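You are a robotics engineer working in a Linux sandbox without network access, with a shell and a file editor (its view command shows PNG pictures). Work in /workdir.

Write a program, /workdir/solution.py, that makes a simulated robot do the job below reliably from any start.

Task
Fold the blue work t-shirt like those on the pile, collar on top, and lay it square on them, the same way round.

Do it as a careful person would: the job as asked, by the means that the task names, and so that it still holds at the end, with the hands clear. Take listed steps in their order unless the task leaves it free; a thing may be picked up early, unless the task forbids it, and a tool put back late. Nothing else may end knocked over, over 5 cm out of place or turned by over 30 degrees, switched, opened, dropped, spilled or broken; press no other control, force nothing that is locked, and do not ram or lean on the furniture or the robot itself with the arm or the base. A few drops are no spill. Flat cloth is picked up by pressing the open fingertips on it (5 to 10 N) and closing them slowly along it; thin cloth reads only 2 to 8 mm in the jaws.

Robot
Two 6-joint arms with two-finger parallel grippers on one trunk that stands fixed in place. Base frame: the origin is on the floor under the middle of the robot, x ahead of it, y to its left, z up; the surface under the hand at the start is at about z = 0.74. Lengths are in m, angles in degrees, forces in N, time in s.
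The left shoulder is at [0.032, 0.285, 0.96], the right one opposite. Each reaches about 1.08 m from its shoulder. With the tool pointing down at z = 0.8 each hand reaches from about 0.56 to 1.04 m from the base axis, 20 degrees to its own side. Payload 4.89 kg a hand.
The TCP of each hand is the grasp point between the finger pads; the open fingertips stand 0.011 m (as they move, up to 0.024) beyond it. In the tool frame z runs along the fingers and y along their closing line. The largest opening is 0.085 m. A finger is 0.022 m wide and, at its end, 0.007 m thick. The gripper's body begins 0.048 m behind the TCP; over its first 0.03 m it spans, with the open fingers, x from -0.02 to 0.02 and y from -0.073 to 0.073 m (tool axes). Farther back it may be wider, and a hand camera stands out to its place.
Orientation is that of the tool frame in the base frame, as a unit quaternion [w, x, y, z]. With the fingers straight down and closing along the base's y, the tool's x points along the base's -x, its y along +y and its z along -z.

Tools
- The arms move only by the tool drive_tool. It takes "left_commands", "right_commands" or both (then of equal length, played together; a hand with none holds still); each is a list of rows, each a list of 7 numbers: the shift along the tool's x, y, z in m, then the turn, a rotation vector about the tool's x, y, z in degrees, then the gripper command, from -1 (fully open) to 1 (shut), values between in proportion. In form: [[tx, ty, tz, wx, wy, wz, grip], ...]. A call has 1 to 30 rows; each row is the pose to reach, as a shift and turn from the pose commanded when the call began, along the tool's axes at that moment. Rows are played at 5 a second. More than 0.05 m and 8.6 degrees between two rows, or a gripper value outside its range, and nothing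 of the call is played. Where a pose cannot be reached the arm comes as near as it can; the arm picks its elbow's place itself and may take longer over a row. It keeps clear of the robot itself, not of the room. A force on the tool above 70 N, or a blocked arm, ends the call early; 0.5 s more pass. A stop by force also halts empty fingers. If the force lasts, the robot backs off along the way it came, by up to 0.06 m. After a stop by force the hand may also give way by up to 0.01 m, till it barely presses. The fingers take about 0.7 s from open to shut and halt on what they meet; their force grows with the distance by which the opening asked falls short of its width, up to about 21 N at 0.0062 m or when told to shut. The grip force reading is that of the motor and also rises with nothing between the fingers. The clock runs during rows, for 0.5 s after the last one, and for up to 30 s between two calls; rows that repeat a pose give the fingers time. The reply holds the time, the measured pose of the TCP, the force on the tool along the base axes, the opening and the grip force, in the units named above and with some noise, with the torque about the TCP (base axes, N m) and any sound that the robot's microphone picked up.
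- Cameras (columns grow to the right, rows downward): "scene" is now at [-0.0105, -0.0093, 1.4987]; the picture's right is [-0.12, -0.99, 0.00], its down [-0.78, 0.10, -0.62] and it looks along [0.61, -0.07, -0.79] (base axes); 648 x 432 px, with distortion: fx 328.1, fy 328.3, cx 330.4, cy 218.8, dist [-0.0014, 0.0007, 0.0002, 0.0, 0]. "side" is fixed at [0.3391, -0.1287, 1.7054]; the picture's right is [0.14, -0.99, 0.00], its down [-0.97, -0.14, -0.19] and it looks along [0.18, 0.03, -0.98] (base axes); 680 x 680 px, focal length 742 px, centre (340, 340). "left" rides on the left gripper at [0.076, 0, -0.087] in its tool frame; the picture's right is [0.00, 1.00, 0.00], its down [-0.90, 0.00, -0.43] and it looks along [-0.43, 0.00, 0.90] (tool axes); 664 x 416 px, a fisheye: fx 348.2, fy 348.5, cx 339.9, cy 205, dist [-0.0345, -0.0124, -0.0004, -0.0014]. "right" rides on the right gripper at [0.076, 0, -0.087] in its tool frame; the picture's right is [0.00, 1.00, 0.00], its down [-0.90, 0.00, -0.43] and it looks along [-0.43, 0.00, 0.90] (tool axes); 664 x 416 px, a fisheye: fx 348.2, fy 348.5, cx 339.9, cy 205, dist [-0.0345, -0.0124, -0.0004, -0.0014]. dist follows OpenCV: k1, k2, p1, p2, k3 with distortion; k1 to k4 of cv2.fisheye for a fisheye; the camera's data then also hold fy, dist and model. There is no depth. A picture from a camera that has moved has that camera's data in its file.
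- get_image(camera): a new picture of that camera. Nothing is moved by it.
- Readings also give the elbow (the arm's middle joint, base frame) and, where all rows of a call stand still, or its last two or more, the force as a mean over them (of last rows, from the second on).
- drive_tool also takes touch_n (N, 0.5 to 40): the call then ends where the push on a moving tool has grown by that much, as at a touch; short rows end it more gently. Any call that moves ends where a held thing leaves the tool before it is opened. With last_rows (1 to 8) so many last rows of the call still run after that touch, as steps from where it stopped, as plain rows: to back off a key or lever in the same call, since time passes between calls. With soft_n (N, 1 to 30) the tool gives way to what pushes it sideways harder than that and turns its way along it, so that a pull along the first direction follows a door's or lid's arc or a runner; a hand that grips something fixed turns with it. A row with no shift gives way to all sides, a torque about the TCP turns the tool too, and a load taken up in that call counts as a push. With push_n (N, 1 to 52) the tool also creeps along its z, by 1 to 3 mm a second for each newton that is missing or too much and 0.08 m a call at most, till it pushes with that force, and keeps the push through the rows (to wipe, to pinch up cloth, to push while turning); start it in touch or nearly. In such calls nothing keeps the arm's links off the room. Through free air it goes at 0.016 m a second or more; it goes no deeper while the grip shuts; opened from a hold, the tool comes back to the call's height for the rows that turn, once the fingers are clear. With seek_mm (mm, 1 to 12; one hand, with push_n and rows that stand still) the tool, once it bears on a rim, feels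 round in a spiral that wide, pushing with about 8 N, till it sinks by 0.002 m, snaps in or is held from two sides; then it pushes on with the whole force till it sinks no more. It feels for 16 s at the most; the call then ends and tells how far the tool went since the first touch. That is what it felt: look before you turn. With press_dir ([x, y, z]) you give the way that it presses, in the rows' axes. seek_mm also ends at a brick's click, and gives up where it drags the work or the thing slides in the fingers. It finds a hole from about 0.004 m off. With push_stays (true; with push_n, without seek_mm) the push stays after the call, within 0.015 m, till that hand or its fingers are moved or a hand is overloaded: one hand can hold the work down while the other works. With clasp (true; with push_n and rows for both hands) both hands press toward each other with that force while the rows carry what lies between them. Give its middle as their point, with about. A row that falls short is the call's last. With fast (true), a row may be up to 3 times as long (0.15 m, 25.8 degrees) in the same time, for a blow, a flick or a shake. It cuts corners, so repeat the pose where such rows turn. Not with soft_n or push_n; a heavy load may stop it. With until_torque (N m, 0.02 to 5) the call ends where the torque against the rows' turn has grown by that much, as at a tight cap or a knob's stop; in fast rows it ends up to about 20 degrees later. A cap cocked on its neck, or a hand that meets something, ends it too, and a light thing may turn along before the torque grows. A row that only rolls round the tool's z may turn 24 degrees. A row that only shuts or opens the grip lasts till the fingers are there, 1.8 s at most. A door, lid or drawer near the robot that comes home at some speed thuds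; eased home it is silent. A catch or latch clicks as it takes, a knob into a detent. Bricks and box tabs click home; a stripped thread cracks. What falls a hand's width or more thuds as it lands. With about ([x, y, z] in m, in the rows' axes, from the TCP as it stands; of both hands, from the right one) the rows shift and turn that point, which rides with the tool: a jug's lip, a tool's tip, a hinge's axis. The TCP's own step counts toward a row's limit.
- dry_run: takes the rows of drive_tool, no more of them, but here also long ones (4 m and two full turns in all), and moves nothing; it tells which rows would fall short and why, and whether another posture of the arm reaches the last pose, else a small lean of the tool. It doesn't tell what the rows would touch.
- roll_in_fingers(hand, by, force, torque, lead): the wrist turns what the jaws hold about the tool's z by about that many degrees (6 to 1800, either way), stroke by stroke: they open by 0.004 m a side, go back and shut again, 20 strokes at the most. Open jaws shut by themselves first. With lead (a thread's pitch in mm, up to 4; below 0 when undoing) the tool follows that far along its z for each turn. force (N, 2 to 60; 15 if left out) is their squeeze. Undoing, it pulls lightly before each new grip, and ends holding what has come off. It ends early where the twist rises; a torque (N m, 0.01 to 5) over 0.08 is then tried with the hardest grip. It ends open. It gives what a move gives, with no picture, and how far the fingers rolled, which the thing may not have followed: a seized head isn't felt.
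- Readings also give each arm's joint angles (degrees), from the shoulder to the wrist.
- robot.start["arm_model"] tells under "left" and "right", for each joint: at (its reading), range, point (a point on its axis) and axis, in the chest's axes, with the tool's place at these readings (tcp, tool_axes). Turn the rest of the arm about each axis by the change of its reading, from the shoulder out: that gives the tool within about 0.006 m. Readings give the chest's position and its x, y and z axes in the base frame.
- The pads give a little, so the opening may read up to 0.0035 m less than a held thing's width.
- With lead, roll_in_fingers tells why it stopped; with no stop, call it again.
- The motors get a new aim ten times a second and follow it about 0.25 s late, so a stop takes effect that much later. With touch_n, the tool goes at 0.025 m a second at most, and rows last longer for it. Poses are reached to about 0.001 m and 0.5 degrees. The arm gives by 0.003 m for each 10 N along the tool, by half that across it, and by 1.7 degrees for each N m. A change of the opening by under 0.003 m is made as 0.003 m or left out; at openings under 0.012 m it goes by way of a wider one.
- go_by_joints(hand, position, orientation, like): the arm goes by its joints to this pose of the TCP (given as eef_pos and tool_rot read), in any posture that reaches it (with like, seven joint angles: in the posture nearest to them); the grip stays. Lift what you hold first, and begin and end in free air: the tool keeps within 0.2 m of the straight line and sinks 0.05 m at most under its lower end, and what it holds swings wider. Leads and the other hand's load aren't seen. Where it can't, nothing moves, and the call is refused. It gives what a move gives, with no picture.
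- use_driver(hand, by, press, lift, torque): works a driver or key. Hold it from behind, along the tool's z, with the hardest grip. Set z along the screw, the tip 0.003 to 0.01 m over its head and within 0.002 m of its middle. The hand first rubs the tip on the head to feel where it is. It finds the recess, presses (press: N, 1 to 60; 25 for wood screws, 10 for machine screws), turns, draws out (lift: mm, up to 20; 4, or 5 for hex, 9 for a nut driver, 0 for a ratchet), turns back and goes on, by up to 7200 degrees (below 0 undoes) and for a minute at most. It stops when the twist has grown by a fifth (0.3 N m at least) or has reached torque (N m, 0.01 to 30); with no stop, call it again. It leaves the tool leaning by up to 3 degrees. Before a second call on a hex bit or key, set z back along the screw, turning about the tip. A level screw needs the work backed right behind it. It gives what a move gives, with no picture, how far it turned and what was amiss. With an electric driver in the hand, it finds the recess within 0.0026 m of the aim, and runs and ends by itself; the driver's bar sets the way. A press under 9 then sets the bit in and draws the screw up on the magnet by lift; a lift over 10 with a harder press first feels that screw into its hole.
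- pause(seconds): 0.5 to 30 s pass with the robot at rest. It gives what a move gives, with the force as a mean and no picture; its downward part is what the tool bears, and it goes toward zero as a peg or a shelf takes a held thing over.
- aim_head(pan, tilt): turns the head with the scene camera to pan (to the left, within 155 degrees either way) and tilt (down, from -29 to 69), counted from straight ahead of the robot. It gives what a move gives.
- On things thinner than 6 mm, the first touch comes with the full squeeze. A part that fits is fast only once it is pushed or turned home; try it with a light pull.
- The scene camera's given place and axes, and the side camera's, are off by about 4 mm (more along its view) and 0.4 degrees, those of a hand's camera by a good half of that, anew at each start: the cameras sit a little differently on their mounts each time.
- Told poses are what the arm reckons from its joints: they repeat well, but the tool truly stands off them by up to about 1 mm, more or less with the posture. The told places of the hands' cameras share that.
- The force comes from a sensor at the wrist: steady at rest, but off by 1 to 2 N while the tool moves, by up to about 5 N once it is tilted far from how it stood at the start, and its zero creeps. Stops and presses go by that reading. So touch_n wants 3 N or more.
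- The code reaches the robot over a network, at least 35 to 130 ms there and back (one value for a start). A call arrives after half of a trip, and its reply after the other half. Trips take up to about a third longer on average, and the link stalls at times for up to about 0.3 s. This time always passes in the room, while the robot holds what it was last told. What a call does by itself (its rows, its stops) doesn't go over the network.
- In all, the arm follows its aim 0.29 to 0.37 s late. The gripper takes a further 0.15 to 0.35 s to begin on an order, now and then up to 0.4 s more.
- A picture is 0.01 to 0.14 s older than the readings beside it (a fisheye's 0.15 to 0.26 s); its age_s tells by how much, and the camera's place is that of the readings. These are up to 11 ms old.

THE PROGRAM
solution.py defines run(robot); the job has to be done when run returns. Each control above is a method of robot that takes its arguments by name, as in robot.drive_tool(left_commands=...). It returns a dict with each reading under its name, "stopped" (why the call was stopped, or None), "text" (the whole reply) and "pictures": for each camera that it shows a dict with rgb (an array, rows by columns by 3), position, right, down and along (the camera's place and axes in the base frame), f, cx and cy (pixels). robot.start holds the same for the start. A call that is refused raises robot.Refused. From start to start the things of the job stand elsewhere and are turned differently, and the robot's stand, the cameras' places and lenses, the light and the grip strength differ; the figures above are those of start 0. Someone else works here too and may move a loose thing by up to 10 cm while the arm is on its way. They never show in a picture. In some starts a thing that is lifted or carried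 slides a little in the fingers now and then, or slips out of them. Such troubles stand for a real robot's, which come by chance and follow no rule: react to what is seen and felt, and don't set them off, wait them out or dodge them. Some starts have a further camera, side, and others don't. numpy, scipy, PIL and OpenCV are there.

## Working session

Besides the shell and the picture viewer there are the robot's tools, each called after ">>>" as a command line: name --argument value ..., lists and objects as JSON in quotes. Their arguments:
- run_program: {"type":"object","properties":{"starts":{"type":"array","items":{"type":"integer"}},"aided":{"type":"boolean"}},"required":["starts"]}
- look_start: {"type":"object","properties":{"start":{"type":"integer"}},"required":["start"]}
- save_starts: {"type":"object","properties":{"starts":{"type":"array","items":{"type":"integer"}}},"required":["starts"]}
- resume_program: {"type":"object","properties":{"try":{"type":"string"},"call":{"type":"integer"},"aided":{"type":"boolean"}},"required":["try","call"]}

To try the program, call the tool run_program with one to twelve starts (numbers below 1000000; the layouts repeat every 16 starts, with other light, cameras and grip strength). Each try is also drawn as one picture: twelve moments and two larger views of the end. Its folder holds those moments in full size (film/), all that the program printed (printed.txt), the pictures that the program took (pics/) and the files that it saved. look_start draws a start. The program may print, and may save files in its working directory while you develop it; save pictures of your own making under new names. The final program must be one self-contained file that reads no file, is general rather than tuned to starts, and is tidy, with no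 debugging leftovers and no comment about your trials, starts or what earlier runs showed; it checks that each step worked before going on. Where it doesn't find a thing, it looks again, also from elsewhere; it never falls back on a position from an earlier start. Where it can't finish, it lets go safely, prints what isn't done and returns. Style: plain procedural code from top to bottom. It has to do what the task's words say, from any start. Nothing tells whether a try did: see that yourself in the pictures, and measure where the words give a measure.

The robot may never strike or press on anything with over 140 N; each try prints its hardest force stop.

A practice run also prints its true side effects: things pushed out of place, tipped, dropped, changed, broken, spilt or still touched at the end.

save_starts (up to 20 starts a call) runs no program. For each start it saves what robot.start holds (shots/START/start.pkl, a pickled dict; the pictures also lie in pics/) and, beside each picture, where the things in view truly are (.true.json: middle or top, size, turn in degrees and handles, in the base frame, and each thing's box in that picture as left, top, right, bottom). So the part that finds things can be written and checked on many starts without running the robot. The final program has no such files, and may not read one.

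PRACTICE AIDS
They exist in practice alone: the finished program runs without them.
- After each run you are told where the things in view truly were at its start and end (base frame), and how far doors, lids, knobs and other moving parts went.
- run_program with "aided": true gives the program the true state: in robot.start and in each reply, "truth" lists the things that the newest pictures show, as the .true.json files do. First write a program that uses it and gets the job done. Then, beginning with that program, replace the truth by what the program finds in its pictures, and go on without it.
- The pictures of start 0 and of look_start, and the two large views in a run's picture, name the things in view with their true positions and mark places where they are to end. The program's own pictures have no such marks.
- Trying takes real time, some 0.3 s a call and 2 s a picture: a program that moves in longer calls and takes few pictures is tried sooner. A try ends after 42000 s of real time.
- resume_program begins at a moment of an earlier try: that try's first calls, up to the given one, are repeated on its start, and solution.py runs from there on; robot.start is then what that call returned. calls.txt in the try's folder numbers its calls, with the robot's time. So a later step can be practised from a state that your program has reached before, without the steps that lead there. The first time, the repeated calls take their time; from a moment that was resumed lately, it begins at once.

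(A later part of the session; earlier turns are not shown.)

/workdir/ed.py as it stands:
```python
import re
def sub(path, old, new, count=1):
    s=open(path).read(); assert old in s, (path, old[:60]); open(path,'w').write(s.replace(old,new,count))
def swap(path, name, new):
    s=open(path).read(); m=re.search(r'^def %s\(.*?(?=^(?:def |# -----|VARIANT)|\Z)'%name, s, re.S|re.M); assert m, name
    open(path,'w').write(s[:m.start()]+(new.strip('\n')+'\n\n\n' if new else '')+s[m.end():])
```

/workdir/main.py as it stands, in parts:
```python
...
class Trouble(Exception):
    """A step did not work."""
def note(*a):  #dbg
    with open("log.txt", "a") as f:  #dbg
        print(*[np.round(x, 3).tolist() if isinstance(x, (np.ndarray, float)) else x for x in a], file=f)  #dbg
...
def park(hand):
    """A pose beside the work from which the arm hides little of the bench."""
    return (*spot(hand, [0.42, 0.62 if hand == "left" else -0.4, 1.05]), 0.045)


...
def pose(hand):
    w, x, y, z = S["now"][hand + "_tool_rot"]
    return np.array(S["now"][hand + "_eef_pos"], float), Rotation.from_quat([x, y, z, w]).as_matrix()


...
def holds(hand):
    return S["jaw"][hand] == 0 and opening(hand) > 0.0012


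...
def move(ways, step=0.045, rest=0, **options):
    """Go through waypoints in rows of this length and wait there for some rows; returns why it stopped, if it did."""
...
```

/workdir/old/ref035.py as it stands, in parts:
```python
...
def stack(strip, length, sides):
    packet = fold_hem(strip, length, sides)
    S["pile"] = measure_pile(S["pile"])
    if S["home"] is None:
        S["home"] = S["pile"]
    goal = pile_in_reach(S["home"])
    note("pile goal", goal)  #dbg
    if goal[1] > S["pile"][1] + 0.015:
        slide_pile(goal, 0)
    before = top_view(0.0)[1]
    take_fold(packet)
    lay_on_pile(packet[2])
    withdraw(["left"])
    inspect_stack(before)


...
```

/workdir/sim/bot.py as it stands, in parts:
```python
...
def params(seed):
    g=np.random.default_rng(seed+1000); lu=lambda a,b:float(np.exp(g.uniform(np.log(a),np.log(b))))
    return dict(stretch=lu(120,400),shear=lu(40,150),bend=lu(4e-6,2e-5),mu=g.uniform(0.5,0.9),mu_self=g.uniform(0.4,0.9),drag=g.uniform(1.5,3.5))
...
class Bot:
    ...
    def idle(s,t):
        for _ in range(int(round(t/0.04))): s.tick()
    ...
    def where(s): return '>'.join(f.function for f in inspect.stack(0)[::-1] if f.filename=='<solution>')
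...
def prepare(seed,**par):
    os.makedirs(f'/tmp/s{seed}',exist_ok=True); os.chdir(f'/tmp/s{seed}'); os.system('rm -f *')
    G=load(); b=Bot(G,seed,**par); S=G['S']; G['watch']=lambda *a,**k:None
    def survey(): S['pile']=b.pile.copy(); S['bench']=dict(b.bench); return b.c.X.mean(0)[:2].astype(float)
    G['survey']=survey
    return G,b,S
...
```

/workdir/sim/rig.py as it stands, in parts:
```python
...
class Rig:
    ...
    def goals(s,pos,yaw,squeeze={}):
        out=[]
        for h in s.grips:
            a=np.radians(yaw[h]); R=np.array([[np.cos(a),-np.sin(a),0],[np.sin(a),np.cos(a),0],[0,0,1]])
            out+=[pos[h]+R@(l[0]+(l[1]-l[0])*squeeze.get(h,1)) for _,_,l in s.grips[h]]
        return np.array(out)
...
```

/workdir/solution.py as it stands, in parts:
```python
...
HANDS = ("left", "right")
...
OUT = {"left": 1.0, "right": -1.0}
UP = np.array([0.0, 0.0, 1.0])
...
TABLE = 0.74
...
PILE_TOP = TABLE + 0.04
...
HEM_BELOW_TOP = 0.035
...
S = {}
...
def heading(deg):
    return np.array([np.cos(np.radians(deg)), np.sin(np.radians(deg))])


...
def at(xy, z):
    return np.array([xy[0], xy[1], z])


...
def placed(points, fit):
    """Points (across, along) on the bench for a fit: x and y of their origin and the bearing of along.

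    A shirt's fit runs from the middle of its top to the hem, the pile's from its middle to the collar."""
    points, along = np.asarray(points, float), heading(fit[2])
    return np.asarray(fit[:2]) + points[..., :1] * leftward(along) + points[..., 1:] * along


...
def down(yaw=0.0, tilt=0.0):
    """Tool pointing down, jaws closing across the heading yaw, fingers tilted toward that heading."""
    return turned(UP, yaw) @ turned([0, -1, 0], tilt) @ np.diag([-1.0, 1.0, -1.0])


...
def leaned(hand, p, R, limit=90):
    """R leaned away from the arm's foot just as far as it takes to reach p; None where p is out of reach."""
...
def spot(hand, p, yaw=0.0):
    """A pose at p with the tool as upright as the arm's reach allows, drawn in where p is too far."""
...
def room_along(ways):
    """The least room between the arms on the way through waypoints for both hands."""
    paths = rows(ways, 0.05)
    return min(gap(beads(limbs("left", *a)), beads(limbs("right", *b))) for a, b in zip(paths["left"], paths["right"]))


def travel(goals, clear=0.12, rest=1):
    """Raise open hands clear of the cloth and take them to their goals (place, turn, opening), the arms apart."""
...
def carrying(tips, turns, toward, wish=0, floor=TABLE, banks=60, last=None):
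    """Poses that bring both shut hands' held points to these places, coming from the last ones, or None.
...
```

```bash
cd /workdir && sed -n 1260,1604p main.py
```

```text
    topview("strip", pics["right"], other=pics["left"])  #dbg
    toward, edges = heading(guess[2]), []
    for s in (1, -1):
        parts = [edge_scan(pics[h], placed_row([0.03 * s, a], [0.03 * s, b], guess, 16), s * leftward(toward))
                 for h, a, b in (("left", 0.07, 0.3), ("right", 0.44, 0.63))]
        edges.append(np.concatenate(parts))
    far, near = (edge_line(edge, toward) for edge in edges)
    middle, axis = (far[0] + near[0]) / 2, unit(far[1] + near[1])
    tops = edge_scan(pics["left"], placed_row([-0.11, 0.1], [0.11, 0.1], guess, 45), -toward)
    if len(tops) < 10:
        raise Trouble("the collar is not in sight")
    fit = np.array([*(middle + axis * np.percentile((tops - middle) @ axis, 5)), bearing(axis)])
    hem = edge_scan(pics["right"], placed_row([-0.09, LENGTH - 0.1], [0.09, LENGTH - 0.1], fit, 20), axis)
    length = norm(crossing(edge_line(hem, leftward(axis)), (middle, axis)) - fit[:2])
    note("strip", fit, "length", length, "width", (far[0] - near[0]) @ leftward(axis))  #dbg
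    halves = np.abs((np.concatenate(edges) - fit[:2]) @ leftward(axis))
    note("halves", np.percentile(halves, [0, 10, 50, 90, 100]))  #dbg
    if np.percentile(np.abs(halves - STRIP / 2), 90) > NEAT or abs(length - LENGTH) > 0.035:
        raise Trouble("the sides do not lie folded in evenly")
    return fit, length, [np.median((edge[-4:] - fit[:2]) @ leftward(axis)) for edge in edges]


def take_end(fit, places, width, inset, least):
    """Pinch the shirt's lower end with both hands at these places of it; returns whether that worked."""
    way = -heading(fit[2])
    targets = {h: (placed(places[h], fit), way, 0) for h in HANDS}
    return any(take_hold(targets, leeway, width, inset, way, fit[2] + 90, least) for leeway in (0, 30))


def find_shoulders(guess, span):
    """The middle between the points of the shoulders' edge that lie so far apart, as the hands above them see it."""
    toward, found = heading(guess[2]), []
    for h, s in OUT.items():
        pic, outward = picture(h), s * leftward(toward)
        save(h + "_look", pic["rgb"][..., ::-1])  #dbg
        side = edge_scan(pic, placed_row([0.09 * s, 0.06], [0.09 * s, 0.12], guess), outward, TABLE + 0.008, 0.09)
        across = np.median((side - guess[:2]) @ outward) - (STRIP - span) / 2 if len(side) else span / 2
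        starts = placed_row([(across - 0.01) * s, 0.08], [(across + 0.01) * s, 0.08], guess)
        top = edge_scan(pic, starts, -toward, reach=0.13)
        if len(top) > 2:
            found.append(np.median(top, 0) - outward * span / 2)
    if not found:
        raise Trouble("the shoulders are not in sight")
    note("shoulders", *found, "guess", placed([0, top_edge(span / 2)], guess))  #dbg
    return np.mean(found, 0)


def fold_hem(fit, length, sides):
    """Draw the strip by its hem to where both hands reach its top, and lay the hem there; returns the packet's fit."""
    if not take_end(fit, {h: [side - OUT[h] * 0.024, length] for h, side in zip(HANDS, sides)}, 0.038, 0.019, 0.0032):
        raise Trouble("the hem could not be taken")
    way, radius = -heading(fit[2]), length / 2 - 0.055
    pull = max(fit[1] - max(S["least collar y"], 0.45), 0.0)
    starts, turns = in_hand()[0], {"left": down(fit[2] + 90), "right": down(fit[2] + 90, 15)}
    span = norm(starts["left"] - starts["right"])
    starts = {h: starts[h] + unit(starts[h] - starts[OTHER[h]]) * 0.004 for h in HANDS}
    note("hem pull", pull, *[f"{h} {pose(h)[1][:, 2].round(2)} {yaw_of(pose(h)[1]):.0f}" for h in HANDS])  #dbg
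    path = [(0.0, 0.03)] + [(0.08 - back, 0.2) for back in np.linspace(min(pull, 0.08), pull, int(pull / 0.1) + 1)]
    path += [(radius * on - pull, radius * up) for on, up in ((0.7, 0.88), (1.2, 0.85), (1.5, 0.58), (1.7, 0.3))]
    carry([({h: at(starts[h] + way * on, TABLE + up) for h in HANDS}, turns, way) for on, up in path], step=0.04)
    shoulders = find_shoulders(np.array([*(fit[:2] - way * pull), fit[2]]), span)
    fit = np.array([*(shoulders + way * top_edge(span / 2)), fit[2]])
    ends = {h: placed([OUT[h] * (span / 2 + 0.004), HEM_BELOW_TOP + 0.038], fit) for h in HANDS}
    carry([({h: at(ends[h] - way * back, TABLE + up) for h in HANDS}, turns, way, 20)
           for back, up in ((0.015, 0.05), (0.0, 0.022))], step=0.025)
    set_free(way, 0.03, 0.05, sink=0.004)
    watch_hands("hem")  #dbg
    return fit


# ---------------------------------------------------------------- the pile

def above_pile(fit):
    """A picture of the pile from the right hand above it."""
    travel({"right": (*spot("right", at(placed([0, -0.17], fit), PILE_TOP + 0.36), fit[2]), 0.085)}, 0.2)
    return picture("right")


def measure_pile(guess):
    """The pile's fit, going by its sides and its near edge."""
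    fit = np.array(guess, float)
    for _ in range(3):
        pic, axis = above_pile(fit), heading(fit[2])
        scans = [(placed_row([0.04 * s, -0.1], [0.04 * s, 0.1], fit), s * leftward(axis)) for s in (1, -1)]
        scans.append((placed_row([-0.12, -0.08], [0.12, -0.08], fit, 20), -axis))
        edges = [edge_scan(pic, starts, way, PILE_TOP - 0.01, 0.24) for starts, way in scans]
        if min(len(edge) for edge in edges) < 4:
            note("pile trouble")  #dbg
            fit[:2] -= 0.04 * axis
            continue
        left, right, near = (edge_line(edge, way) for edge, way in zip(edges, (axis, axis, leftward(axis))))
        axis = unit(left[1] + right[1] - leftward(near[1]))
        corners = crossing(left, near), crossing(right, near)
        found = np.array([*(np.mean(corners, 0) + axis * FOLDED_LENGTH / 2), bearing(axis)])
        note("pile seen", found, norm(corners[0] - corners[1]), S.get("piletruth"))  #dbg
        if norm(found[:2] - fit[:2]) < 0.05 and abs(norm(corners[0] - corners[1]) - FOLDED_WIDTH) < 0.04:
            return found
        fit = found
    raise Trouble("the pile cannot be made out")


def slide_pile(goal, tilt):
    """Push the pile sideways to the goal with both open fingertips against its foot."""
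    start = S["pile"]
    side = -np.sign((goal[:2] - start[:2]) @ leftward(heading(start[2])))

    def finger(fit, away, up):
        R = down(fit[2] - 90 * side, tilt)
        return touching(placed([side * (FOLDED_WIDTH / 2 + 0.011 + away), 0], fit), R, 0.08, up), R, 0.08

    travel({"right": finger(start, 0.035, 0.12)}, 0.2, 0)
    way = [finger(start, 0.035, 0.06), finger(start, 0.035, 0.004), finger(start, 0.005, 0.003)]
    move({"right": way + [finger(start + (goal - start) * s, 0, 0.003) for s in (0.25, 0.5, 0.75, 1)]}, step=0.025)
    move({"right": [finger(goal, 0.035, 0.005), finger(goal, 0.045, 0.16)]})
    S["pile"] = measure_pile(goal)


def return_pile(leeway):
    """Push the pile back to where it stood, if it is farther off than this."""
    for _ in range(2):
        if S["home"] is not None and abs((S["home"] - S["pile"])[:2] @ leftward(heading(S["home"][2]))) > leeway:
            withdraw(["left"])
            slide_pile(S["home"], 26)


def hanging_at(middle, height, angle, span, turns, floor=TABLE, banks=60):
    """The station at which the hands hold the packet's fold level about a middle, its print facing along a bearing.

    The turns are those of the tools for the bearing 0."""
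    tips = {h: at(middle + OUT[h] * leftward(heading(angle)) * span / 2, height) for h in HANDS}
    return tips, {h: turned(UP, angle) @ turns[h] for h in HANDS}, heading(angle), 10, floor, banks


def draping(pile, span, turns, banks=60):
    """Stations that let the hanging packet down over the far edge of the pile and trail it to the near one.

    The last is where letting go ends. All are turned a little, since the leaning left hand draws its side farther."""
    pile = pile - [0, 0, 1.5]
    path = [(0.19, 0.375), (0.19, 0.315), (0.13, 0.255), (0.0, 0.155), (-0.1, 0.07), (-0.138, 0.022), (-0.225, 0.022)]
    return [hanging_at(placed([-0.002, along], pile), PILE_TOP + up, pile[2], span, turns, PILE_TOP,
                       banks if up > 0.2 else 60) for along, up in path]


def pile_in_reach(pile):
    """The nearest place to the left at which both hands can lay the shirt on the pile without twisting it."""
    span, turns = 2 * FOLD_GRIP + 0.01, {"left": down(90, -18), "right": down(90, 8)}
    start = carrying(*hanging_at(np.array([0.6, -0.2]), TABLE + 0.42, -20, span, turns))
    for shift in [0.0, *np.arange(0.04, 0.7, 0.03)]:
        for turn in sorted({0.0, *np.clip(np.array([5, 14, 22]) - pile[2], 0, 120 * shift)}):
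            pushed_short = pile + [0.01 - 0.12 * shift * (pile[2] > 0), max(shift - 0.02, 0) - 0.01, turn]
            ways = route(start, draping(pushed_short, span, turns, 10))
            if ways and all(way[0][1][2, 2] < -0.4 and way[-1][1][2, 2] < -0.8 for way in ways.values()):
                return pile + [0, shift, turn]
    raise Trouble("the pile is out of reach")


def fetch_pile():
    """Measure the pile, and push it into the reach of both hands where it is not."""
    S["pile"] = measure_pile(S["pile"])
    if S["home"] is None:
        S["home"] = S["pile"]
    goal = pile_in_reach(S["home"])
    note("pile goal", goal)  #dbg
    if goal[1] > S["pile"][1] + 0.015:
        slide_pile(goal, 0)


def lay_on_pile(fit):
    """Lift the packet by its fold and let it down on the pile with its other face up."""
    places = {h: [OUT[h] * FOLD_GRIP, (LENGTH + HEM_BELOW_TOP) / 2 - 0.02] for h in HANDS}
    if not take_end(fit, places, 0.05, 0.012, 0.004):
        raise Trouble("the fold could not be taken")
    way, angle = -heading(fit[2]), fit[2]
    starts, turns = in_hand()
    start, span = (starts["left"] + starts["right"]) / 2, norm(starts["left"] - starts["right"]) + 0.004
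    # Fingers that lean toward each other keep the hanging sides from spreading.
    turns = {h: turned([1, 0, 0], -OUT[h] * 8) @ turned(UP, -angle) @ turns[h] for h in HANDS}
    drape = draping(S["pile"], span, turns)
    risen = [*(start + way * 0.165), 0.43, angle]
    goal = [*np.mean(list(drape[0][0].values()), 0)[:2], 0.43, S["pile"][2]]
    path = [[*start, 0.03, angle], [*(start + way * 0.0825), 0.2145, angle], *np.linspace(risen, goal, 8)[:-1]]
    note("last grip", start, span, *[turns[h][:, 2] for h in HANDS])  #dbg
    carry([hanging_at(np.array([x, y]), TABLE + up, turn, span, turns) for x, y, up, turn in path] + drape[:1],
          step=0.04, rest=6)
    note("banks", *[float(np.degrees(np.arcsin(pose(h)[1][:2, 2] @ leftward(heading(S["pile"][2] - 1.5))) - np.arcsin(turns[h][1, 2]))) for h in HANDS], *[pose(h)[1][:, 2] for h in HANDS])  #dbg
    S["may be on pile"] = True
    carry(drape[1:-1], step=0.025)
    set_free(-heading(S["pile"][2]), 0.035, 0.045, floor=PILE_TOP)
    withdraw(["left"])


# ---------------------------------------------------------------- checking the result

def on_top(pic, across, along, z):
    """Places on the pile, across and along it from its middle, and what the picture shows there."""
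    places = np.stack(np.meshgrid(across, along, indexing="ij"), -1)
    return places, *lookup(pic, level(placed(places, S["pile"]), z))


def creases(light, plain):
    """How strongly ridges of about a finger's width shade the plain part of the cloth."""
    weight = np.float32(plain)
    fine, coarse = (cv2.GaussianBlur(light * weight, (0, 0), s) / (cv2.GaussianBlur(weight, (0, 0), s) + 1e-6)
                    for s in (1.2, 4))
    return float((fine - coarse)[plain].std())


def top_view(thickness):
    """The outline, the lettering and the creases of the pile with a shirt so thick on it, in the pile's axes."""
    pic, steps = above_pile(S["pile"]), np.arange(-0.28, 0.28, 0.002)
    save("pile", pic["rgb"][..., ::-1])  #dbg
    found = blobs(on_top(pic, steps, steps, PILE_TOP + thickness / 3)[1], 5000)
    if not found:
        raise Trouble("the pile is not in sight")
    places, cloth, seen, tone = on_top(pic, steps, steps, PILE_TOP + thickness)
    patch, printed = found[0], print_on(cloth & found[0], seen, tone)
    if printed.sum() < 500:
        raise Trouble("the print does not show on top of the pile")
    light = places[printed]
    letters = light[np.abs(light[:, 1] - np.median(light[:, 1]) + 0.005) < 0.025]
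    line = np.linalg.eigh(np.cov(letters.T))[1][:, 1]
    sides = np.array([[-steps[row].min(), steps[row].max()] for row in patch.T if row.sum() > 0.7 * patch.sum(0).max()])
    chest = patch & (np.abs(places[..., 0]) < 0.11) & (places[..., 1] < 0.06)
    view = {"low": places[patch].min(0), "high": places[patch].max(0),
            "bulge": (sides.max(0) - np.median(sides, 0)).max(),
            "letters": np.array([*letters.mean(0), wrap(bearing(line), 180)]),
            "creases": creases(tone[..., 0], chest & ~grown(~cloth, 10) & ~grown(printed, 5))}
    note("top view", *view.values())  #dbg
    return view


def find_collar():
    """The place on the pile of the shirt's top, going by the seam round its collar."""
    above = at(placed([0, 0.1], S["pile"]), PILE_TOP + 0.16)
    travel({"right": (*spot("right", above, S["pile"][2]), 0.085)}, 0.16, 2)
    across, along = np.arange(-0.13, 0.13, 0.001), np.arange(-0.02, 0.2, 0.001)
    places, cloth, seen, tone = on_top(picture("right"), across, along, PILE_TOP + 0.01)
    save("collar", S["dbgpic"]["rgb"][..., ::-1])  #dbg
    plain = ~grown(~cloth | print_on(cloth, seen, tone), 7)
    if plain.mean() < 0.3:
        raise Trouble("the pile is not in sight")
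    light = tone[..., 0] + tone[..., 2] / 2
    lines = cv2.GaussianBlur(light, (0, 0), 2.5) - light
    lines = np.float32(np.clip(lines / (2 * np.median(np.abs(lines[plain]))), -1, 1) * plain)
    arcs = [cv2.ellipse(np.zeros((201, 201), np.float32), (210, 100), (110, half), 0, 115, 245, 1)
            for half in (80, 85, 90, 95, 100)]
    match = np.max([cv2.filter2D(lines, -1, arc / arc.sum(), borderType=cv2.BORDER_CONSTANT) for arc in arcs], 0)
    note("collar", places[np.unravel_index(match.argmax(), match.shape)] + [0, COLLAR_DEPTH], match.max())  #dbg
    if not match.max() > 0.45:
        raise Trouble("the collar does not lie open on top")
    return places[np.unravel_index(match.argmax(), match.shape)] + [0, COLLAR_DEPTH]


def inspect_stack(below):
    """Check the stacked shirt against the view of the one below; the more time there is to do better, the stricter."""
    top, collar = top_view(0.035), find_collar()
    beyond = np.maximum(top["high"] + [0, 0.008], -top["low"]) - [FOLDED_WIDTH / 2 - 0.003, FOLDED_LENGTH / 2]
    shifted = np.abs(top["letters"] - below["letters"]) / [0.028, 0.028, 7]
    faults = {"the shirt juts out over the pile": beyond.max() / NEAT,
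              "the shirt is too wide": (top["high"][0] - top["low"][0] - FOLDED_WIDTH + 0.006) / NEAT,
              "some cloth sticks out": top["bulge"] / 0.02,
              "the collar is out of place": np.abs(collar - [0.005, FOLDED_LENGTH / 2 + 0.002]).max() / NEAT,
              "the shirt does not lie square on the pile": shifted.max(),
              "the shirt is creased": top["creases"] / np.hypot(below["creases"], 0.026)}
    worst = max(faults, key=faults.get)
    note("verdict", np.array(list(faults.values())), worst)  #dbg
    if S["now"]["time_s"] < 400: raise Trouble("once more")  #dbg
    if faults[worst] > min(0.75 + 0.4 * S["now"]["time_s"] / TIME_LIMIT, 1):
        raise Trouble(worst)


# ---------------------------------------------------------------- the job

def find_things():
    S["shirt"] = survey()
    S["least collar y"] = left_end(pile_in_reach(S["pile"])) + FOLDED_LENGTH + 0.1


def fold_and_stack():
    """One go at the whole job, from a shirt that lies anyhow on the bench."""
    lie = spread_out()
    strip = fold_near_side(lie)
    packet = fold_hem(*inspect_strip(strip))
    fetch_pile()
    below = top_view(0.0)
    lay_on_pile(packet)
    inspect_stack(below)


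def put_down():
    """Bring a shirt that is still held, or that lies on the pile, back to the free part of the bench."""
    if S["may be on pile"] and not any(holds(h) for h in HANDS):
        withdraw(HANDS)
        for place in ([0, 0], [0.08, -0.12], [-0.08, -0.12]):
            goals = grasp_goals({"right": (placed(place, S["pile"]), heading(0))}, 90)
            if goals and not holds("right") and not hover(goals, 0.045):
                pinch(goals, 0.04, {"right": np.zeros(2)}, PILE_TOP - TABLE + 0.003)
    S["may be on pile"] = False
    hand = next((h for h in ("right", "left") if holds(h)), None)
    if hand and pose("left")[0][1] < pose("right")[0][1] + 0.12:
        withdraw(HANDS)
    elif hand:
        let_go([OTHER[hand]])
        travel({OTHER[hand]: park(OTHER[hand])})
        S["shirt"] = np.array([work_x() + 0.05, work_y(0.6)])
        path = (pose(hand)[0], 0.6), (S["shirt"], 0.7), (S["shirt"], 0.12)
        move({hand: [spot(hand, at(xy, TABLE + up)) for xy, up in path]})
        withdraw([hand])


def goes_well(step, *arguments):
    """Do a step; says what went wrong with it, if anything did."""
    try:
        step(*arguments)
    except (Trouble, S["robot"].Refused, ValueError) as trouble:
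        print("Trouble:", trouble)
        note("TROUBLE", trouble)  #dbg
        if not isinstance(trouble, Trouble): note(__import__("traceback").format_exc())  #dbg
        return False
    return True


def run(robot):
    S.clear()
    S.update({"robot": robot, "now": robot.start, "gaze": None, "bench": {}, "pile": None, "home": None,
              "may be on pile": False, "lobes": [], "newer": "left"})
    S["jaw"] = {h: opening(h) for h in HANDS}
    if not goes_well(find_things):
        print("Not done: the shirt is neither folded nor on the pile.")
        return
    done = goes_well(fold_and_stack)
    for _ in range(8):
        if done or time_left() < 350:
            break
        goes_well(put_down)
        goes_well(return_pile, 0.09)
        goes_well(withdraw, HANDS)
        done = goes_well(fold_and_stack)
    if any(holds(h) for h in HANDS):
        goes_well(put_down)
    if not goes_well(return_pile, 0.025):
        print("Not done: the pile may not be back in its place.")
    goes_well(withdraw, HANDS)
    watch("end", at(S["pile"], TABLE))  #dbg
    print("The shirt lies folded on the pile." if done else "Not done: the shirt is not neatly folded on the pile.")
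```

```bash
cd /workdir && export OMP_NUM_THREADS=1 OPENBLAS_NUM_THREADS=1 && sed -i 's/top_view(0.0)\[1\]/top_view(0.0)/' old/ref035.py && cat sim/r6.py && cd sim && (time timeout 550 python3 r6.py /workdir/old/ref035.py /workdir/solution.py 0 flat 110) 2>&1 | tail -30
```

```text
# r6.py FILE_A FILE_B SEED MODE CALLS : compares the commands of two programs on the mock
import bot
from bot import *
import traceback, multiprocessing as mp
seed,mode,N=int(sys.argv[3]),sys.argv[4],int(sys.argv[5])
class Stop(BaseException): pass
def one(i):
    f=sys.argv[1+i]; ld=bot.load; bot.load=lambda:ld(f)
    G,b,S=prepare(seed,**{**params(14),"mu_self":0.5}); os.makedirs(f'/tmp/c{i}',exist_ok=True); os.chdir(f'/tmp/c{i}'); os.system('rm -f *')
    G['watch_hands']=lambda *a:None; log=[]; dt=b.drive_tool; new='placed_row' in G
    def drive(**k):
        log.append((b.where()[-70:],k))
        if len(log)>N: raise Stop()
        return dt(**{a:(np.round(v,5).tolist() if a.endswith('commands') else v) for a,v in k.items()})
    b.drive_tool=drive; so=G['spread_out']; n=[0]
    def spread():
        n[0]+=1
        if n[0]>1 or mode=='heap': return so()
        G['withdraw'](G['HANDS']); top=max(G['left_end'](S['pile'])+0.785,0.41)
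        c=b.c; a,d=c.U[:,0].copy(),c.U[:,1]; z=np.full(len(a),T+0.0013); h=0.135; a=-a
        m=a>h; z[m]+=0.003; a[m]=2*h-a[m]
        x=max(G['lay_start']()+0.14,S['bench']['front']+0.03)+0.372; c.X[:,0]=x+a; c.X[:,1]=top-d; c.X[:,2]=z; c.V[:]=0; c.still=0; b.idle(1); S['shirt']=np.array([x,top-0.3])
        if mode=='side':
            G['find_side']=lambda:G['take_hold']({'left':(np.array([x-0.14,top-0.03]),np.array([0.34,-0.94]),0),'right':(np.array([x-.238,top-.675]),np.array([.7071,.7071]),0.04)},45)
            return so()
        r=G['inspect_side'](np.array([x,top,-90.]))
        return r if new else (r[0],r[1],r[2],G['edge_line'](r[3],G['heading'](r[0][2])))
    G['spread_out']=spread
    try: G['run'](b)
    except Stop: pass
    except Exception: traceback.print_exc()
    return log
with mp.get_context('fork').Pool(2) as p: A,B=p.map(one,[0,1],1)
print(len(A),len(B))
for i,((wa,a),(wb,b)) in enumerate(zip(A,B)):
    d=max((np.abs(np.array(a[k],float)-np.array(b[k],float)).max() if k in b and np.shape(a[k])==np.shape(b[k]) else 9) for k in a)
    if d>2e-4 or set(a)!=set(b): print('differ at',i,d,wa,'|',wb); break
else: print('same up to',wa)
Trouble: once more
Trouble: once more
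111 111
same up to run>goes_well>fold_and_stack>spread_out>lift_and_stretch>move>play

real	1m18.392s
user	2m33.370s
sys	0m0.627s
```

```bash
cd /workdir/sim && export OMP_NUM_THREADS=1 OPENBLAS_NUM_THREADS=1 && sed -i 's/np.abs(np.array(a\[k\],float)-np.array(b\[k\],float)).max()/np.abs((np.array(a[k],float)-np.array(b[k],float))*([1,1,1,.005,.005,.005,1] if k.endswith("commands") else 1)).max()/' r6.py && (time timeout 550 python3 r6.py /workdir/old/ref035.py /workdir/solution.py 9 side 60) 2>&1 | tail -8;  (time timeout 250 python3 r6.py /workdir/old/ref035.py /workdir/solution.py 7 flat 90) 2>&1 | tail -8
```

```text
61 61
differ at 12 0.0054791666666664796 n>goes_well>fold_and_stack>spread_out>take_hold>hover>travel>move>play | n>goes_well>fold_and_stack>spread_out>take_hold>hover>travel>move>play

real	0m14.063s
user	0m26.955s
sys	0m0.344s
Trouble: the arms are in each other's way
Trouble: the arms are in each other's way
91 91
same up to old_and_stack>spread_out>find_side>next_grip>take_hold>pinch>move>play

real	1m3.909s
user	2m5.200s
sys	0m0.597s
```

```bash
cd /workdir/sim && export OMP_NUM_THREADS=1 OPENBLAS_NUM_THREADS=1 && grep -n -B12 -A3 "TROUBLE" /tmp/c1/log.txt | cut -c1-260; cat >> r6.py <<'EOF'
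if len(sys.argv)>6:
    for k in a: print(k); print(np.round(a[k],4)); print(np.round(b[k],4))
EOF
python3 r6.py /workdir/old/ref035.py /workdir/solution.py 9 side 14 v 2>&1 | tail -60
```

```text
44-t=34.7 n=5 real=1 | l [ 0.726 -0.228  0.767] F[0.1, -0.2, 0.1] w=0.004 | r [ 0.496 -0.23   0.767] F[-0.0, -0.1, 0.0] w=0.004
45-hem pull 0.0 left [ 0.34 -0.01 -0.94] -2 right [ 0.34 -0.01 -0.94] -2
46-t=39.8 n=22 real=2 | l [0.749 0.249 0.849] F[-0.4, -0.0, -0.1] w=0.004 | r [0.508 0.248 0.848] F[0.4, 0.0, -0.1] w=0.004
47-   truth left [[0.678, 0.239, 0.84], [0.59, 0.226, 0.834], [0.53, 0.255, 0.744], [0.576, 0.285, 0.749]] [0.618, 0.384, 0.741] None 0.849
48-   pic 11 left
49-   truth right [[0.678, 0.239, 0.84], [0.59, 0.226, 0.834], [0.53, 0.255, 0.744], [0.576, 0.285, 0.749]] [0.618, 0.384, 0.741] None 0.849
50-   pic 12 right
51-shoulders [0.624, 0.389] [0.614, 0.385] guess [0.638, 0.384]
52-t=42.2 n=6 real=1 | l [0.737 0.335 0.786] F[-0.4, 0.0, 0.0] w=0.004 | r [0.495 0.34  0.786] F[0.5, -0.1, -0.0] w=0.004
53-sweep 0.05 left [-0.01 -0.34 -0.94] [-0.01 -0.34 -0.94] right [ 0.25 -0.18 -0.95] [ 0.26 -0.01 -0.97]
54-t=45.6 n=12 real=2 | l [0.739 0.4   0.84 ] F[0.0, 0.0, 0.0] w=0.03 | r [0.497 0.401 0.835] F[0.0, 0.0, 0.0] w=0.03
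55-travel (1, 2) -0.014
56:TROUBLE the arms are in each other's way
57-travel (2, 2) 0.006
58-t=48.7 n=12 real=1 | l [0.42 0.62 1.05] F[0.0, 0.0, 0.0] w=0.045 | r [ 0.42 -0.4   1.05] F[0.0, 0.0, 0.0] w=0.045
59-   truth scene [[0.66, 0.422, 0.727], [0.583, 0.423, 0.726], [0.53, 0.254, 0.744], [0.577, 0.284, 0.748]] [0.619, 0.384, 0.741] None 0.796
15 15
differ at 12 0.0054791666666664796 n>goes_well>fold_and_stack>spread_out>take_hold>hover>travel>move>play | n>goes_well>fold_and_stack>spread_out>take_hold>hover>travel>move>play
left_commands
[[ 0.      0.      0.      0.      0.      0.     -0.0588]
 [ 0.0084 -0.0682  0.0336  0.      0.      0.     -0.0588]
 [ 0.0168 -0.1365  0.0673  0.      0.      0.     -0.0588]
 [ 0.0252 -0.2047  0.1009  0.      0.      0.     -0.0588]
 [ 0.0336 -0.2729  0.1345  0.      0.      0.     -0.0588]
 [ 0.042  -0.3412  0.1682  0.      0.      0.     -0.0588]
 [ 0.042  -0.3412  0.1682  0.      0.      0.     -0.0588]]
[[ 0.      0.      0.      0.      0.      0.     -0.0588]
 [ 0.0084 -0.0671  0.0336  0.      0.      0.     -0.0588]
 [ 0.0168 -0.1343  0.0673  0.      0.      0.     -0.0588]
 [ 0.0252 -0.2014  0.1009  0.      0.      0.     -0.0588]
 [ 0.0336 -0.2686  0.1345  0.      0.      0.     -0.0588]
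 [ 0.042  -0.3357  0.1682  0.      0.      0.     -0.0588]
 [ 0.042  -0.3357  0.1682  0.      0.      0.     -0.0588]]
fast
Traceback (most recent call last):
  File "/workdir/sim/r6.py", line 40, in <module>
    for k in a: print(k); print(np.round(a[k],4)); print(np.round(b[k],4))
                                ~~~~~~~~^^^^^^^^
numpy._core._exceptions._UFuncOutputCastingError: Cannot cast ufunc 'multiply' output from dtype('float64') to dtype('bool') with casting rule 'same_kind'
```

```bash
cd /workdir && for k in runs/034_start*; do echo $k; grep -n -B1 -A1 "^travel" $k/log.txt | cut -c1-170; done | head -150
```

```text
runs/034_start64
runs/034_start65
runs/034_start66
runs/034_start67
runs/034_start68
runs/034_start70
runs/034_start71
runs/034_start73
runs/034_start74
runs/034_start75
runs/034_start76
runs/034_start79
```

```bash
cd /workdir && export OMP_NUM_THREADS=1 OPENBLAS_NUM_THREADS=1 && cat real.py | head -40; cat > t42.py <<'EOF'
import numpy as np, solution as s
from solution import *
s.note=lambda *a:print(*a)
S.update(bench={"front":.31,"back":1.1,"left":.4},jaw={"left":.03,"right":.03})
def setp(P):
    S["now"]={}
    for h,(p,R) in P.items():
        x,y,z,w=Rotation.from_matrix(R).as_quat(); S["now"].update({h+"_eef_pos":p,h+"_tool_rot":[w,x,y,z],h+"_grip_width":.03})
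for ytop in (0.3,0.35,0.4,0.45,0.5):
  for x in (0.61,0.66,0.72):
    fit=np.array([x,ytop,-90.]); way=-heading(fit[2]); span=0.232
    turns={"left": down(fit[2] + 90), "right": down(fit[2] + 90, 15)}
    ends = {h: placed([OUT[h] * (span / 2 + 0.004), HEM_BELOW_TOP + 0.038], fit) for h in HANDS}
    a=carrying({h:at(ends[h],TABLE+.022) for h in HANDS},turns,way,20)
    b=carrying({h:at(ends[h]+way*.065,TABLE+.022) for h in HANDS},{h:a[h][1] for h in HANDS},way,last=a)
    if not b: print(ytop,x,'none'); continue
    b={h:(p+UP*.05,R) for h,(p,R) in b.items()}
    setp(b)
    out=[]
    for clear in (0.08,0.12,0.16,0.2):
        r={}
        for h in HANDS:
            p,R=b[h]; high = p + R[:, 2] * max(TABLE + clear - p[2], 0) / min(R[2, 2], -0.5); t=leaned(h,high,R); r[h]=[(high,R if t is None else t)]
        out.append(room_along(r))
    print(ytop,x,[b[h][1][:,2].round(2) for h in HANDS],round(room_along({h:[b[h]] for h in HANDS}),3),np.round(out,3))
    s.move=lambda *a,**k:None
    try: travel({"right": (*spot("right", [0.4,-0.6,PILE_TOP+.36],0), 0.085)}, 0.2)
    except Trouble as e: print("   ",e)
EOF
python3 t42.py
```

```text
import pickle, glob, sys
import solution as M
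from solution import *
M.note=lambda *a: None
M.save=lambda *a: None
def load(f):
    d=pickle.load(open(f,'rb')); S.update(now=d['now'],pile=d['pile'],bench=d['bench']); p=dict(d['pic']); p['rgb']=cv2.imdecode(p['rgb'],1)
    dump=pickle.dump; M.open=lambda *a: None; pickle.dump=lambda *a: None
    try: pic=picture(d['camera'],{'pictures':{d['camera']:p}})
    finally: pickle.dump=dump; del M.open
    return pic,d
def before(run,word,count=1):
    """the last pictures before each log line that starts with word"""
    out=[]; last=[]
    for l in open(f'runs/{run}/log.txt'):
        if l.startswith('   pic'): _,k,c=l.split(); last.append(f'runs/{run}/p{int(k):03d}_{c}.pkl')
        if l.startswith(word): out.append((l.strip(),last[-count:]))
    return out
0.3 0.61 [array([ 0.  , -0.34, -0.94]), array([ 0.26, -0.33, -0.91])] 0.038 [ 0.038  0.026  0.009 -0.016]
travel (1, 2) -0.01564905880181868
    the arms are in each other's way
0.3 0.66 [array([ 0.  , -0.34, -0.94]), array([ 0.26, -0.33, -0.91])] 0.029 [ 0.029  0.026  0.011 -0.012]
travel (1, 2) -0.011860578851462113
    the arms are in each other's way
0.3 0.72 [array([ 0.  , -0.34, -0.94]), array([ 0.26, -0.17, -0.95])] 0.045 [ 0.045  0.042  0.016 -0.011]
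travel (1, 2) -0.010898715709241537
    the arms are in each other's way
0.35 0.61 [array([ 0.  , -0.34, -0.94]), array([ 0.26, -0.17, -0.95])] 0.034 [ 0.034  0.024  0.004 -0.014]
travel (1, 2) -0.014421103520108995
    the arms are in each other's way
0.35 0.66 [array([ 0.  , -0.34, -0.94]), array([ 0.26, -0.17, -0.95])] 0.039 [ 0.039  0.036  0.014 -0.008]
travel (1, 2) -0.007771680526220674
    the arms are in each other's way
0.35 0.72 [array([ 0.  , -0.34, -0.94]), array([ 0.26, -0.  , -0.97])] 0.065 [0.065 0.053 0.028 0.   ]
travel (1, 2) 0.00026347200504332063
    the arms are in each other's way
0.4 0.61 [array([ 0.  , -0.34, -0.94]), array([ 0.26,  0.  , -0.97])] 0.035 [ 0.035  0.023  0.004 -0.015]
travel (1, 2) -0.014554158504225555
    the arms are in each other's way
0.4 0.66 [array([ 0.  , -0.34, -0.94]), array([ 0.26,  0.17, -0.95])] 0.068 [0.068 0.056 0.039 0.026]
travel (1, 0) 0.025887667328399
0.4 0.72 [array([ 0.  , -0.34, -0.94]), array([ 0.26,  0.17, -0.95])] 0.071 [0.071 0.057 0.034 0.011]
travel (1, 2) 0.011435413231586124
0.45 0.61 [array([ 0.  , -0.34, -0.94]), array([ 0.26,  0.17, -0.95])] 0.04 [ 0.04   0.027  0.006 -0.01 ]
travel (1, 2) -0.01014878167270545
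    the arms are in each other's way
0.45 0.66 [array([ 0.  , -0.34, -0.94]), array([ 0.26,  0.33, -0.91])] 0.078 [0.078 0.066 0.05  0.032]
travel (1, 0) 0.03230468470084933
0.45 0.72 [array([ 0.  , -0.34, -0.94]), array([ 0.26,  0.48, -0.84])] 0.096 [0.096 0.085 0.07  0.059]
0.5 0.61 [array([ 0.  , -0.34, -0.94]), array([ 0.26,  0.48, -0.84])] 0.068 [0.068 0.055 0.04  0.032]
0.5 0.66 [array([ 0.  , -0.34, -0.94]), array([ 0.26,  0.48, -0.84])] 0.092 [0.092 0.078 0.062 0.05 ]
0.5 0.72 [array([ 0.  , -0.34, -0.94]), array([ 0.41,  0.6 , -0.68])] 0.103 [0.103 0.087 0.071 0.066]
```

```bash
cd /workdir && ls old/dev034; grep -n -A32 "^def travel" old/dev034/*.py | cut -d- -f3- | cut -c1-170; grep -n -A32 "^def fold_hem" old/dev034/*.py | cut -d- -f3- | cut -c1-190; grep -n "def above_pile" -A6 old/dev034/*.py | cut -c1-190; grep -h "^shoulders" runs/034*/log.txt
```

```text
core.py
e1.py
e2.py
e3.py
e4.py
e5.py
e6.py
e7.py
e8.py
e9.py
exp.py
fold.py
grip.py
lib.py
res.py
shape.py
spread.py
survey.py
old/dev034/core.py:261:def travel(goals, clear=0.12, rest=1):
    """Raise open hands clear of the cloth and bring them to their goals (place, turn, opening) so that the arms keep apart."""
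    options = {}
    for h in HANDS:
        p, R = pose(h)
        high = p + R[:, 2] * max(TABLE + clear - p[2], 0) / min(R[2, 2], -0.5)
        risen = (high, next(turn for turn in (leaned(h, high, R), R) if turn is not None))
        if h in goals:
            options[h] = [[risen, via, goals[h]] for via in (goals[h], risen, park(h))]
        else:
            options[h] = [[(p, R)] * 3] + [[risen, park(h), park(h)]] * (not holds(h))
    best, most = None, -np.inf
    for ks in sorted(product(*(range(len(options[h])) for h in HANDS)), key=sum):
        ways = {h: options[h][k][:3 if any(ks) else 2] for h, k in zip(HANDS, ks)}
        room = room_along(ways)
        if room > most + 0.002:
            best, most = {h: ways[h] for h, k in zip(HANDS, ks) if k or h in goals}, room
        if most > 0.015:
            break
    if most <= 0.015 or any(ks): note("travel", ks, most)  #dbg
    if most < min(0.002, room_along({h: [pose(h)] for h in HANDS}) - 0.002):
        raise Trouble("the arms are in each other's way")
    return move(best, step=0.08, rest=rest)


def spot(hand, p, yaw=0.0, wish=0):
    """A pose at p with the tool as upright as the arm's reach allows, drawn in where p is too far."""
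    p = np.asarray(p, float)
    for _ in range(60):
        R = leaned(hand, p, down(yaw), wish=wish)
        if R is not None:
            return p, R
        p = p + 0.01 * unit(FOOT[hand] + [0.45, 0, 0] - p)
old/dev034/fold.py:128:def fold_hem(fit, length, sides):
    """Lay the hem over the sleeves, so far short of the top that the shirt gets as long as those on the pile; returns its fit."""
    way = -heading(fit[2])
    ways, yaws = {h: way for h in HANDS}, {h: fit[2] + 90 for h in HANDS}
    pull = max(fit[1] - max(S["room"], 0.45), 0.0)
    targets = {h: (placed([side - OUT[h] * S["hem side"], length], fit), way, 0) for h, side in zip(HANDS, sides)}
    if not any(take_hold(targets, leeway, S["hem width"], S["hem width"] / 2, ways, yaws, 0.004) for leeway in (0, 30)):
        raise Trouble("the hem could not be taken")
    starts = in_hand()[0]
    span = np.linalg.norm(starts["left"] - starts["right"])
    note("hem pull", pull, *[f"{h} {pose(h)[1][:, 2].round(2)} {yaw_of(pose(h)[1]):.0f}" for h in HANDS])  #dbg
    carry(hem_stations(fit, length, pull, starts), 0.04)
    fit = np.array([*(find_shoulders(np.array([*(fit[:2] - way * pull), fit[2]]), span) + way * top_edge(span / 2)), fit[2]])
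    carry([({h: at(placed([OUT[h] * (span + S["pull"]) / 2, S["short"] + S["hem width"] + back], fit), TABLE + up) for h in HANDS},
            {h: down(yaws[h]) for h in HANDS}, way, S["hem tip"]) for back, up in ((0.015, 0.05), (0.0, 0.022))], 0.025)
    set_free(way, 0.03, S["hem width"] + 0.012, 0.004)
    watch_hands("hem")  #dbg
    return fit


def take_fold(fit):
    """Pinch the fold of the packet near both its ends."""
    way, depth = -heading(fit[2]), (LENGTH + S["short"]) / 2 - 0.02
    ways, yaws = {h: way for h in HANDS}, {h: fit[2] + 90 for h in HANDS}
    targets = {h: (placed([OUT[h] * (STRIP / 2 - S["fold side"]), depth], fit), way, 0) for h in HANDS}
    if not any(take_hold(targets, leeway, S["fold width"], S["fold inset"], ways, yaws, 0.004) for leeway in (0, 30)):
        raise Trouble("the fold could not be taken")
    watch_hands("fold")  #dbg


def watch_hands(name):  #dbg
    for h in HANDS: save(h + "_" + name, picture(h)["rgb"][..., ::-1])  #dbg

old/dev034/fold.py:170:def above_pile(fit):
old/dev034/fold.py-171-    travel({"right": (*spot("right", at(placed([0, -0.17], fit), PILE_TOP + 0.36), fit[2]), 0.085)}, 0.2)
old/dev034/fold.py-172-    return picture("right")
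old/dev034/fold.py-173-
old/dev034/fold.py-174-
old/dev034/fold.py-175-def measure_pile(guess):
old/dev034/fold.py-176-    """The pile's middle and the bearing of its collar end, from the right hand's camera above it."""
shoulders [0.715, 0.397] [0.473, 0.375] guess [0.598, 0.388]
shoulders [0.737, 0.48] [0.516, 0.469] guess [0.611, 0.449]
shoulders [0.741, 0.451] [0.499, 0.447] guess [0.614, 0.431]
shoulders [0.851, 0.47] [0.629, 0.467] guess [0.738, 0.434]
shoulders [0.799, 0.458] [0.572, 0.459] guess [0.679, 0.438]
shoulders [0.739, 0.392] [0.491, 0.391] guess [0.615, 0.393]
shoulders [0.735, 0.397] [0.525, 0.403] guess [0.631, 0.395]
shoulders [0.728, 0.451] [0.496, 0.448] guess [0.617, 0.432]
shoulders [0.719, 0.464] [0.484, 0.445] guess [0.601, 0.432]
shoulders [0.734, 0.459] [0.509, 0.457] guess [0.621, 0.433]
shoulders [0.739, 0.466] [0.513, 0.453] guess [0.617, 0.432]
```

```bash
cd /workdir && export OMP_NUM_THREADS=1 OPENBLAS_NUM_THREADS=1 PYTHONPATH=. && cat > /tmp/e1.py <<'EOF'
from ed import sub, swap
swap('main.py','travel','''def risen(hand, height):
    """The pose of a hand that is drawn back along its fingers till it is so high above the bench."""
    p, R = pose(hand)
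    high = p + R[:, 2] * max(TABLE + height - p[2], 0) / min(R[2, 2], -0.5)
    turn = leaned(hand, high, R)
    return high, R if turn is None else turn


def travel(goals, clear=0.12, rest=1):
    """Raise open hands clear of the cloth and take them to their goals (place, turn, opening), the arms apart."""
    options = {}
    for h in HANDS:
        firsts = risen(h, clear), risen(h, clear - 0.04)
        if h in goals:
            options[h] = [[first, via, goals[h]] for first in firsts for via in (goals[h], first, park(h))]
        else:
            options[h] = [[pose(h)] * 3] + [[first, park(h), park(h)] for first in firsts if not holds(h)]
    best, most = None, -np.inf
    for ks in sorted(product(*(range(len(options[h])) for h in HANDS)), key=sum):
        ways = {h: options[h][k][:3 if any(ks) else 2] for h, k in zip(HANDS, ks)}
        room = room_along(ways)
        if room > most + 0.002:
            best, most = {h: ways[h] for h, k in zip(HANDS, ks) if k or h in goals}, room
        if most > 0.015:
            break
    if most <= 0.015 or any(ks): note("travel", ks, most)  #dbg
    if most < min(0.002, room_along({h: [pose(h)] for h in HANDS}) - 0.002):
        raise Trouble("the arms are in each other's way")
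    return move(best, step=0.08, rest=rest)
''')
sub('main.py','''PILE_TOP + 0.36), fit[2]), 0.085)}, 0.2)''','''PILE_TOP + 0.36), fit[2]), 0.085)})''')
EOF
python3 /tmp/e1.py && python3 mk.py && sed -i 's/0.085)}, 0.2)/0.085)})/' t42.py && python3 t42.py | cut -c1-150; cat > sim/r7.py <<'EOF'
# r7.py SEEDS... : one whole go (and the start of a retry) from a flat shirt; lists troubles and tight travels
import bot
from bot import *
import traceback, multiprocessing as mp
class Stop(BaseException): pass
def one(seed):
    G,b,S=prepare(seed,**{**params(14),"mu_self":0.5}); os.makedirs(f'/tmp/k{seed}',exist_ok=True); os.chdir(f'/tmp/k{seed}'); os.system('rm -f *')
    G['watch_hands']=lambda *a:None; n=[0]; worst=[9,'']; pl=G['play']
    def play(paths,**o):
        m=len(next(iter(paths.values())))
        P={h:paths.get(h,[(*G['pose'](h),S['jaw'][h])]*m) for h in G['HANDS']}
        g=min(G['gap'](G['beads'](G['limbs']('left',*a)),G['beads'](G['limbs']('right',*c))) for a,c in zip(P['left'],P['right']))
        if g<0.018: G['note']('TIGHT',g,b.where()[-70:])
        return pl(paths,**o)
    G['play']=play
    def spread():
        n[0]+=1
        if n[0]>int(os.environ.get('GOES',1)): raise Stop()
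        G['withdraw'](G['HANDS']); top=max(max(G['left_end'](S['pile'])+0.11,-0.25)+0.675,S['least collar y'])
        c=b.c; a,d=c.U[:,0].copy(),c.U[:,1]; z=np.full(len(a),T+0.0013); h=0.135; a=-a
        m=a>h; z[m]+=0.003; a[m]=2*h-a[m]
        x=max(G['lay_start']()+0.14,S['bench']['front']+0.03)+0.372; c.X[:,0]=x+a; c.X[:,1]=top-d; c.X[:,2]=z; c.V[:]=0; c.still=0; b.idle(1); S['shirt']=np.array([x,top-0.3])
        return G['inspect_side'](np.array([x,top,-90.]))
    G['spread_out']=spread; G['print']=lambda *a:None
    try: G['run'](b)
    except Stop: pass
    except Exception: traceback.print_exc()
    return f'== {seed}\n'+''.join(l[:200].rstrip()+'\n' for l in open('log.txt') if l.startswith(('TROUBLE','travel','TIGHT','pile goal','no grasp','   >>')))
with mp.get_context('fork').Pool(2,maxtasksperchild=1) as p:
    for r in p.imap(one,[int(a) for a in sys.argv[1:]]): print(r,end='',flush=True)
EOF
cd sim && time timeout 560 python3 r7.py 0 1 2 3 4 5 6 7 8 9 10 11 12 13 14 15
```

```text
unused local s in along_line
unused local width in best_pair
unused local first in play
unused local rest in move
unused local width in set_jaws
unused local least in blobs
unused local start in survey
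unused local near in toward_other
unused local least_x in grasp_goals
unused local width in hover
unused local least in take_hold
unused local width in set_free
unused local sink in set_free
unused local finger in set_free
unused local fit in look_along
unused local stations in lay_end
unused local x in hem_to_side
unused local s in fold_near_side
unused local short in swung
unused local up in swung
unused local on in swung
unused local high in swung
unused local s in inspect_strip
unused local places in take_end
unused local radius in fold_hem
unused local turns in fold_hem
unused local ends in fold_hem
unused local pic in measure_pile
unused local middle in hanging_at
unused local height in hanging_at
unused local span in hanging_at
unused local turns in hanging_at
unused local span in draping
unused local turns in draping
unused local banks in draping
unused: [] 1610 linesTraceback (most recent call last):
  File "/workdir/t42.py", line 1, in <module>
    import numpy as np, solution as s
  File "/workdir/solution.py", line 10, in <module>
    import cv2
ModuleNotFoundError: No module named 'cv2'
Traceback (most recent call last):
  File "/workdir/sim/r7.py", line 2, in <module>
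    import bot
  File "/workdir/sim/bot.py", line 2, in <module>
    import pickle, sys, os, copy, time, json, glob, inspect, numpy as np, cv2
ModuleNotFoundError: No module named 'cv2'

real	0m0.087s
user	0m0.082s
sys	0m0.004s
```

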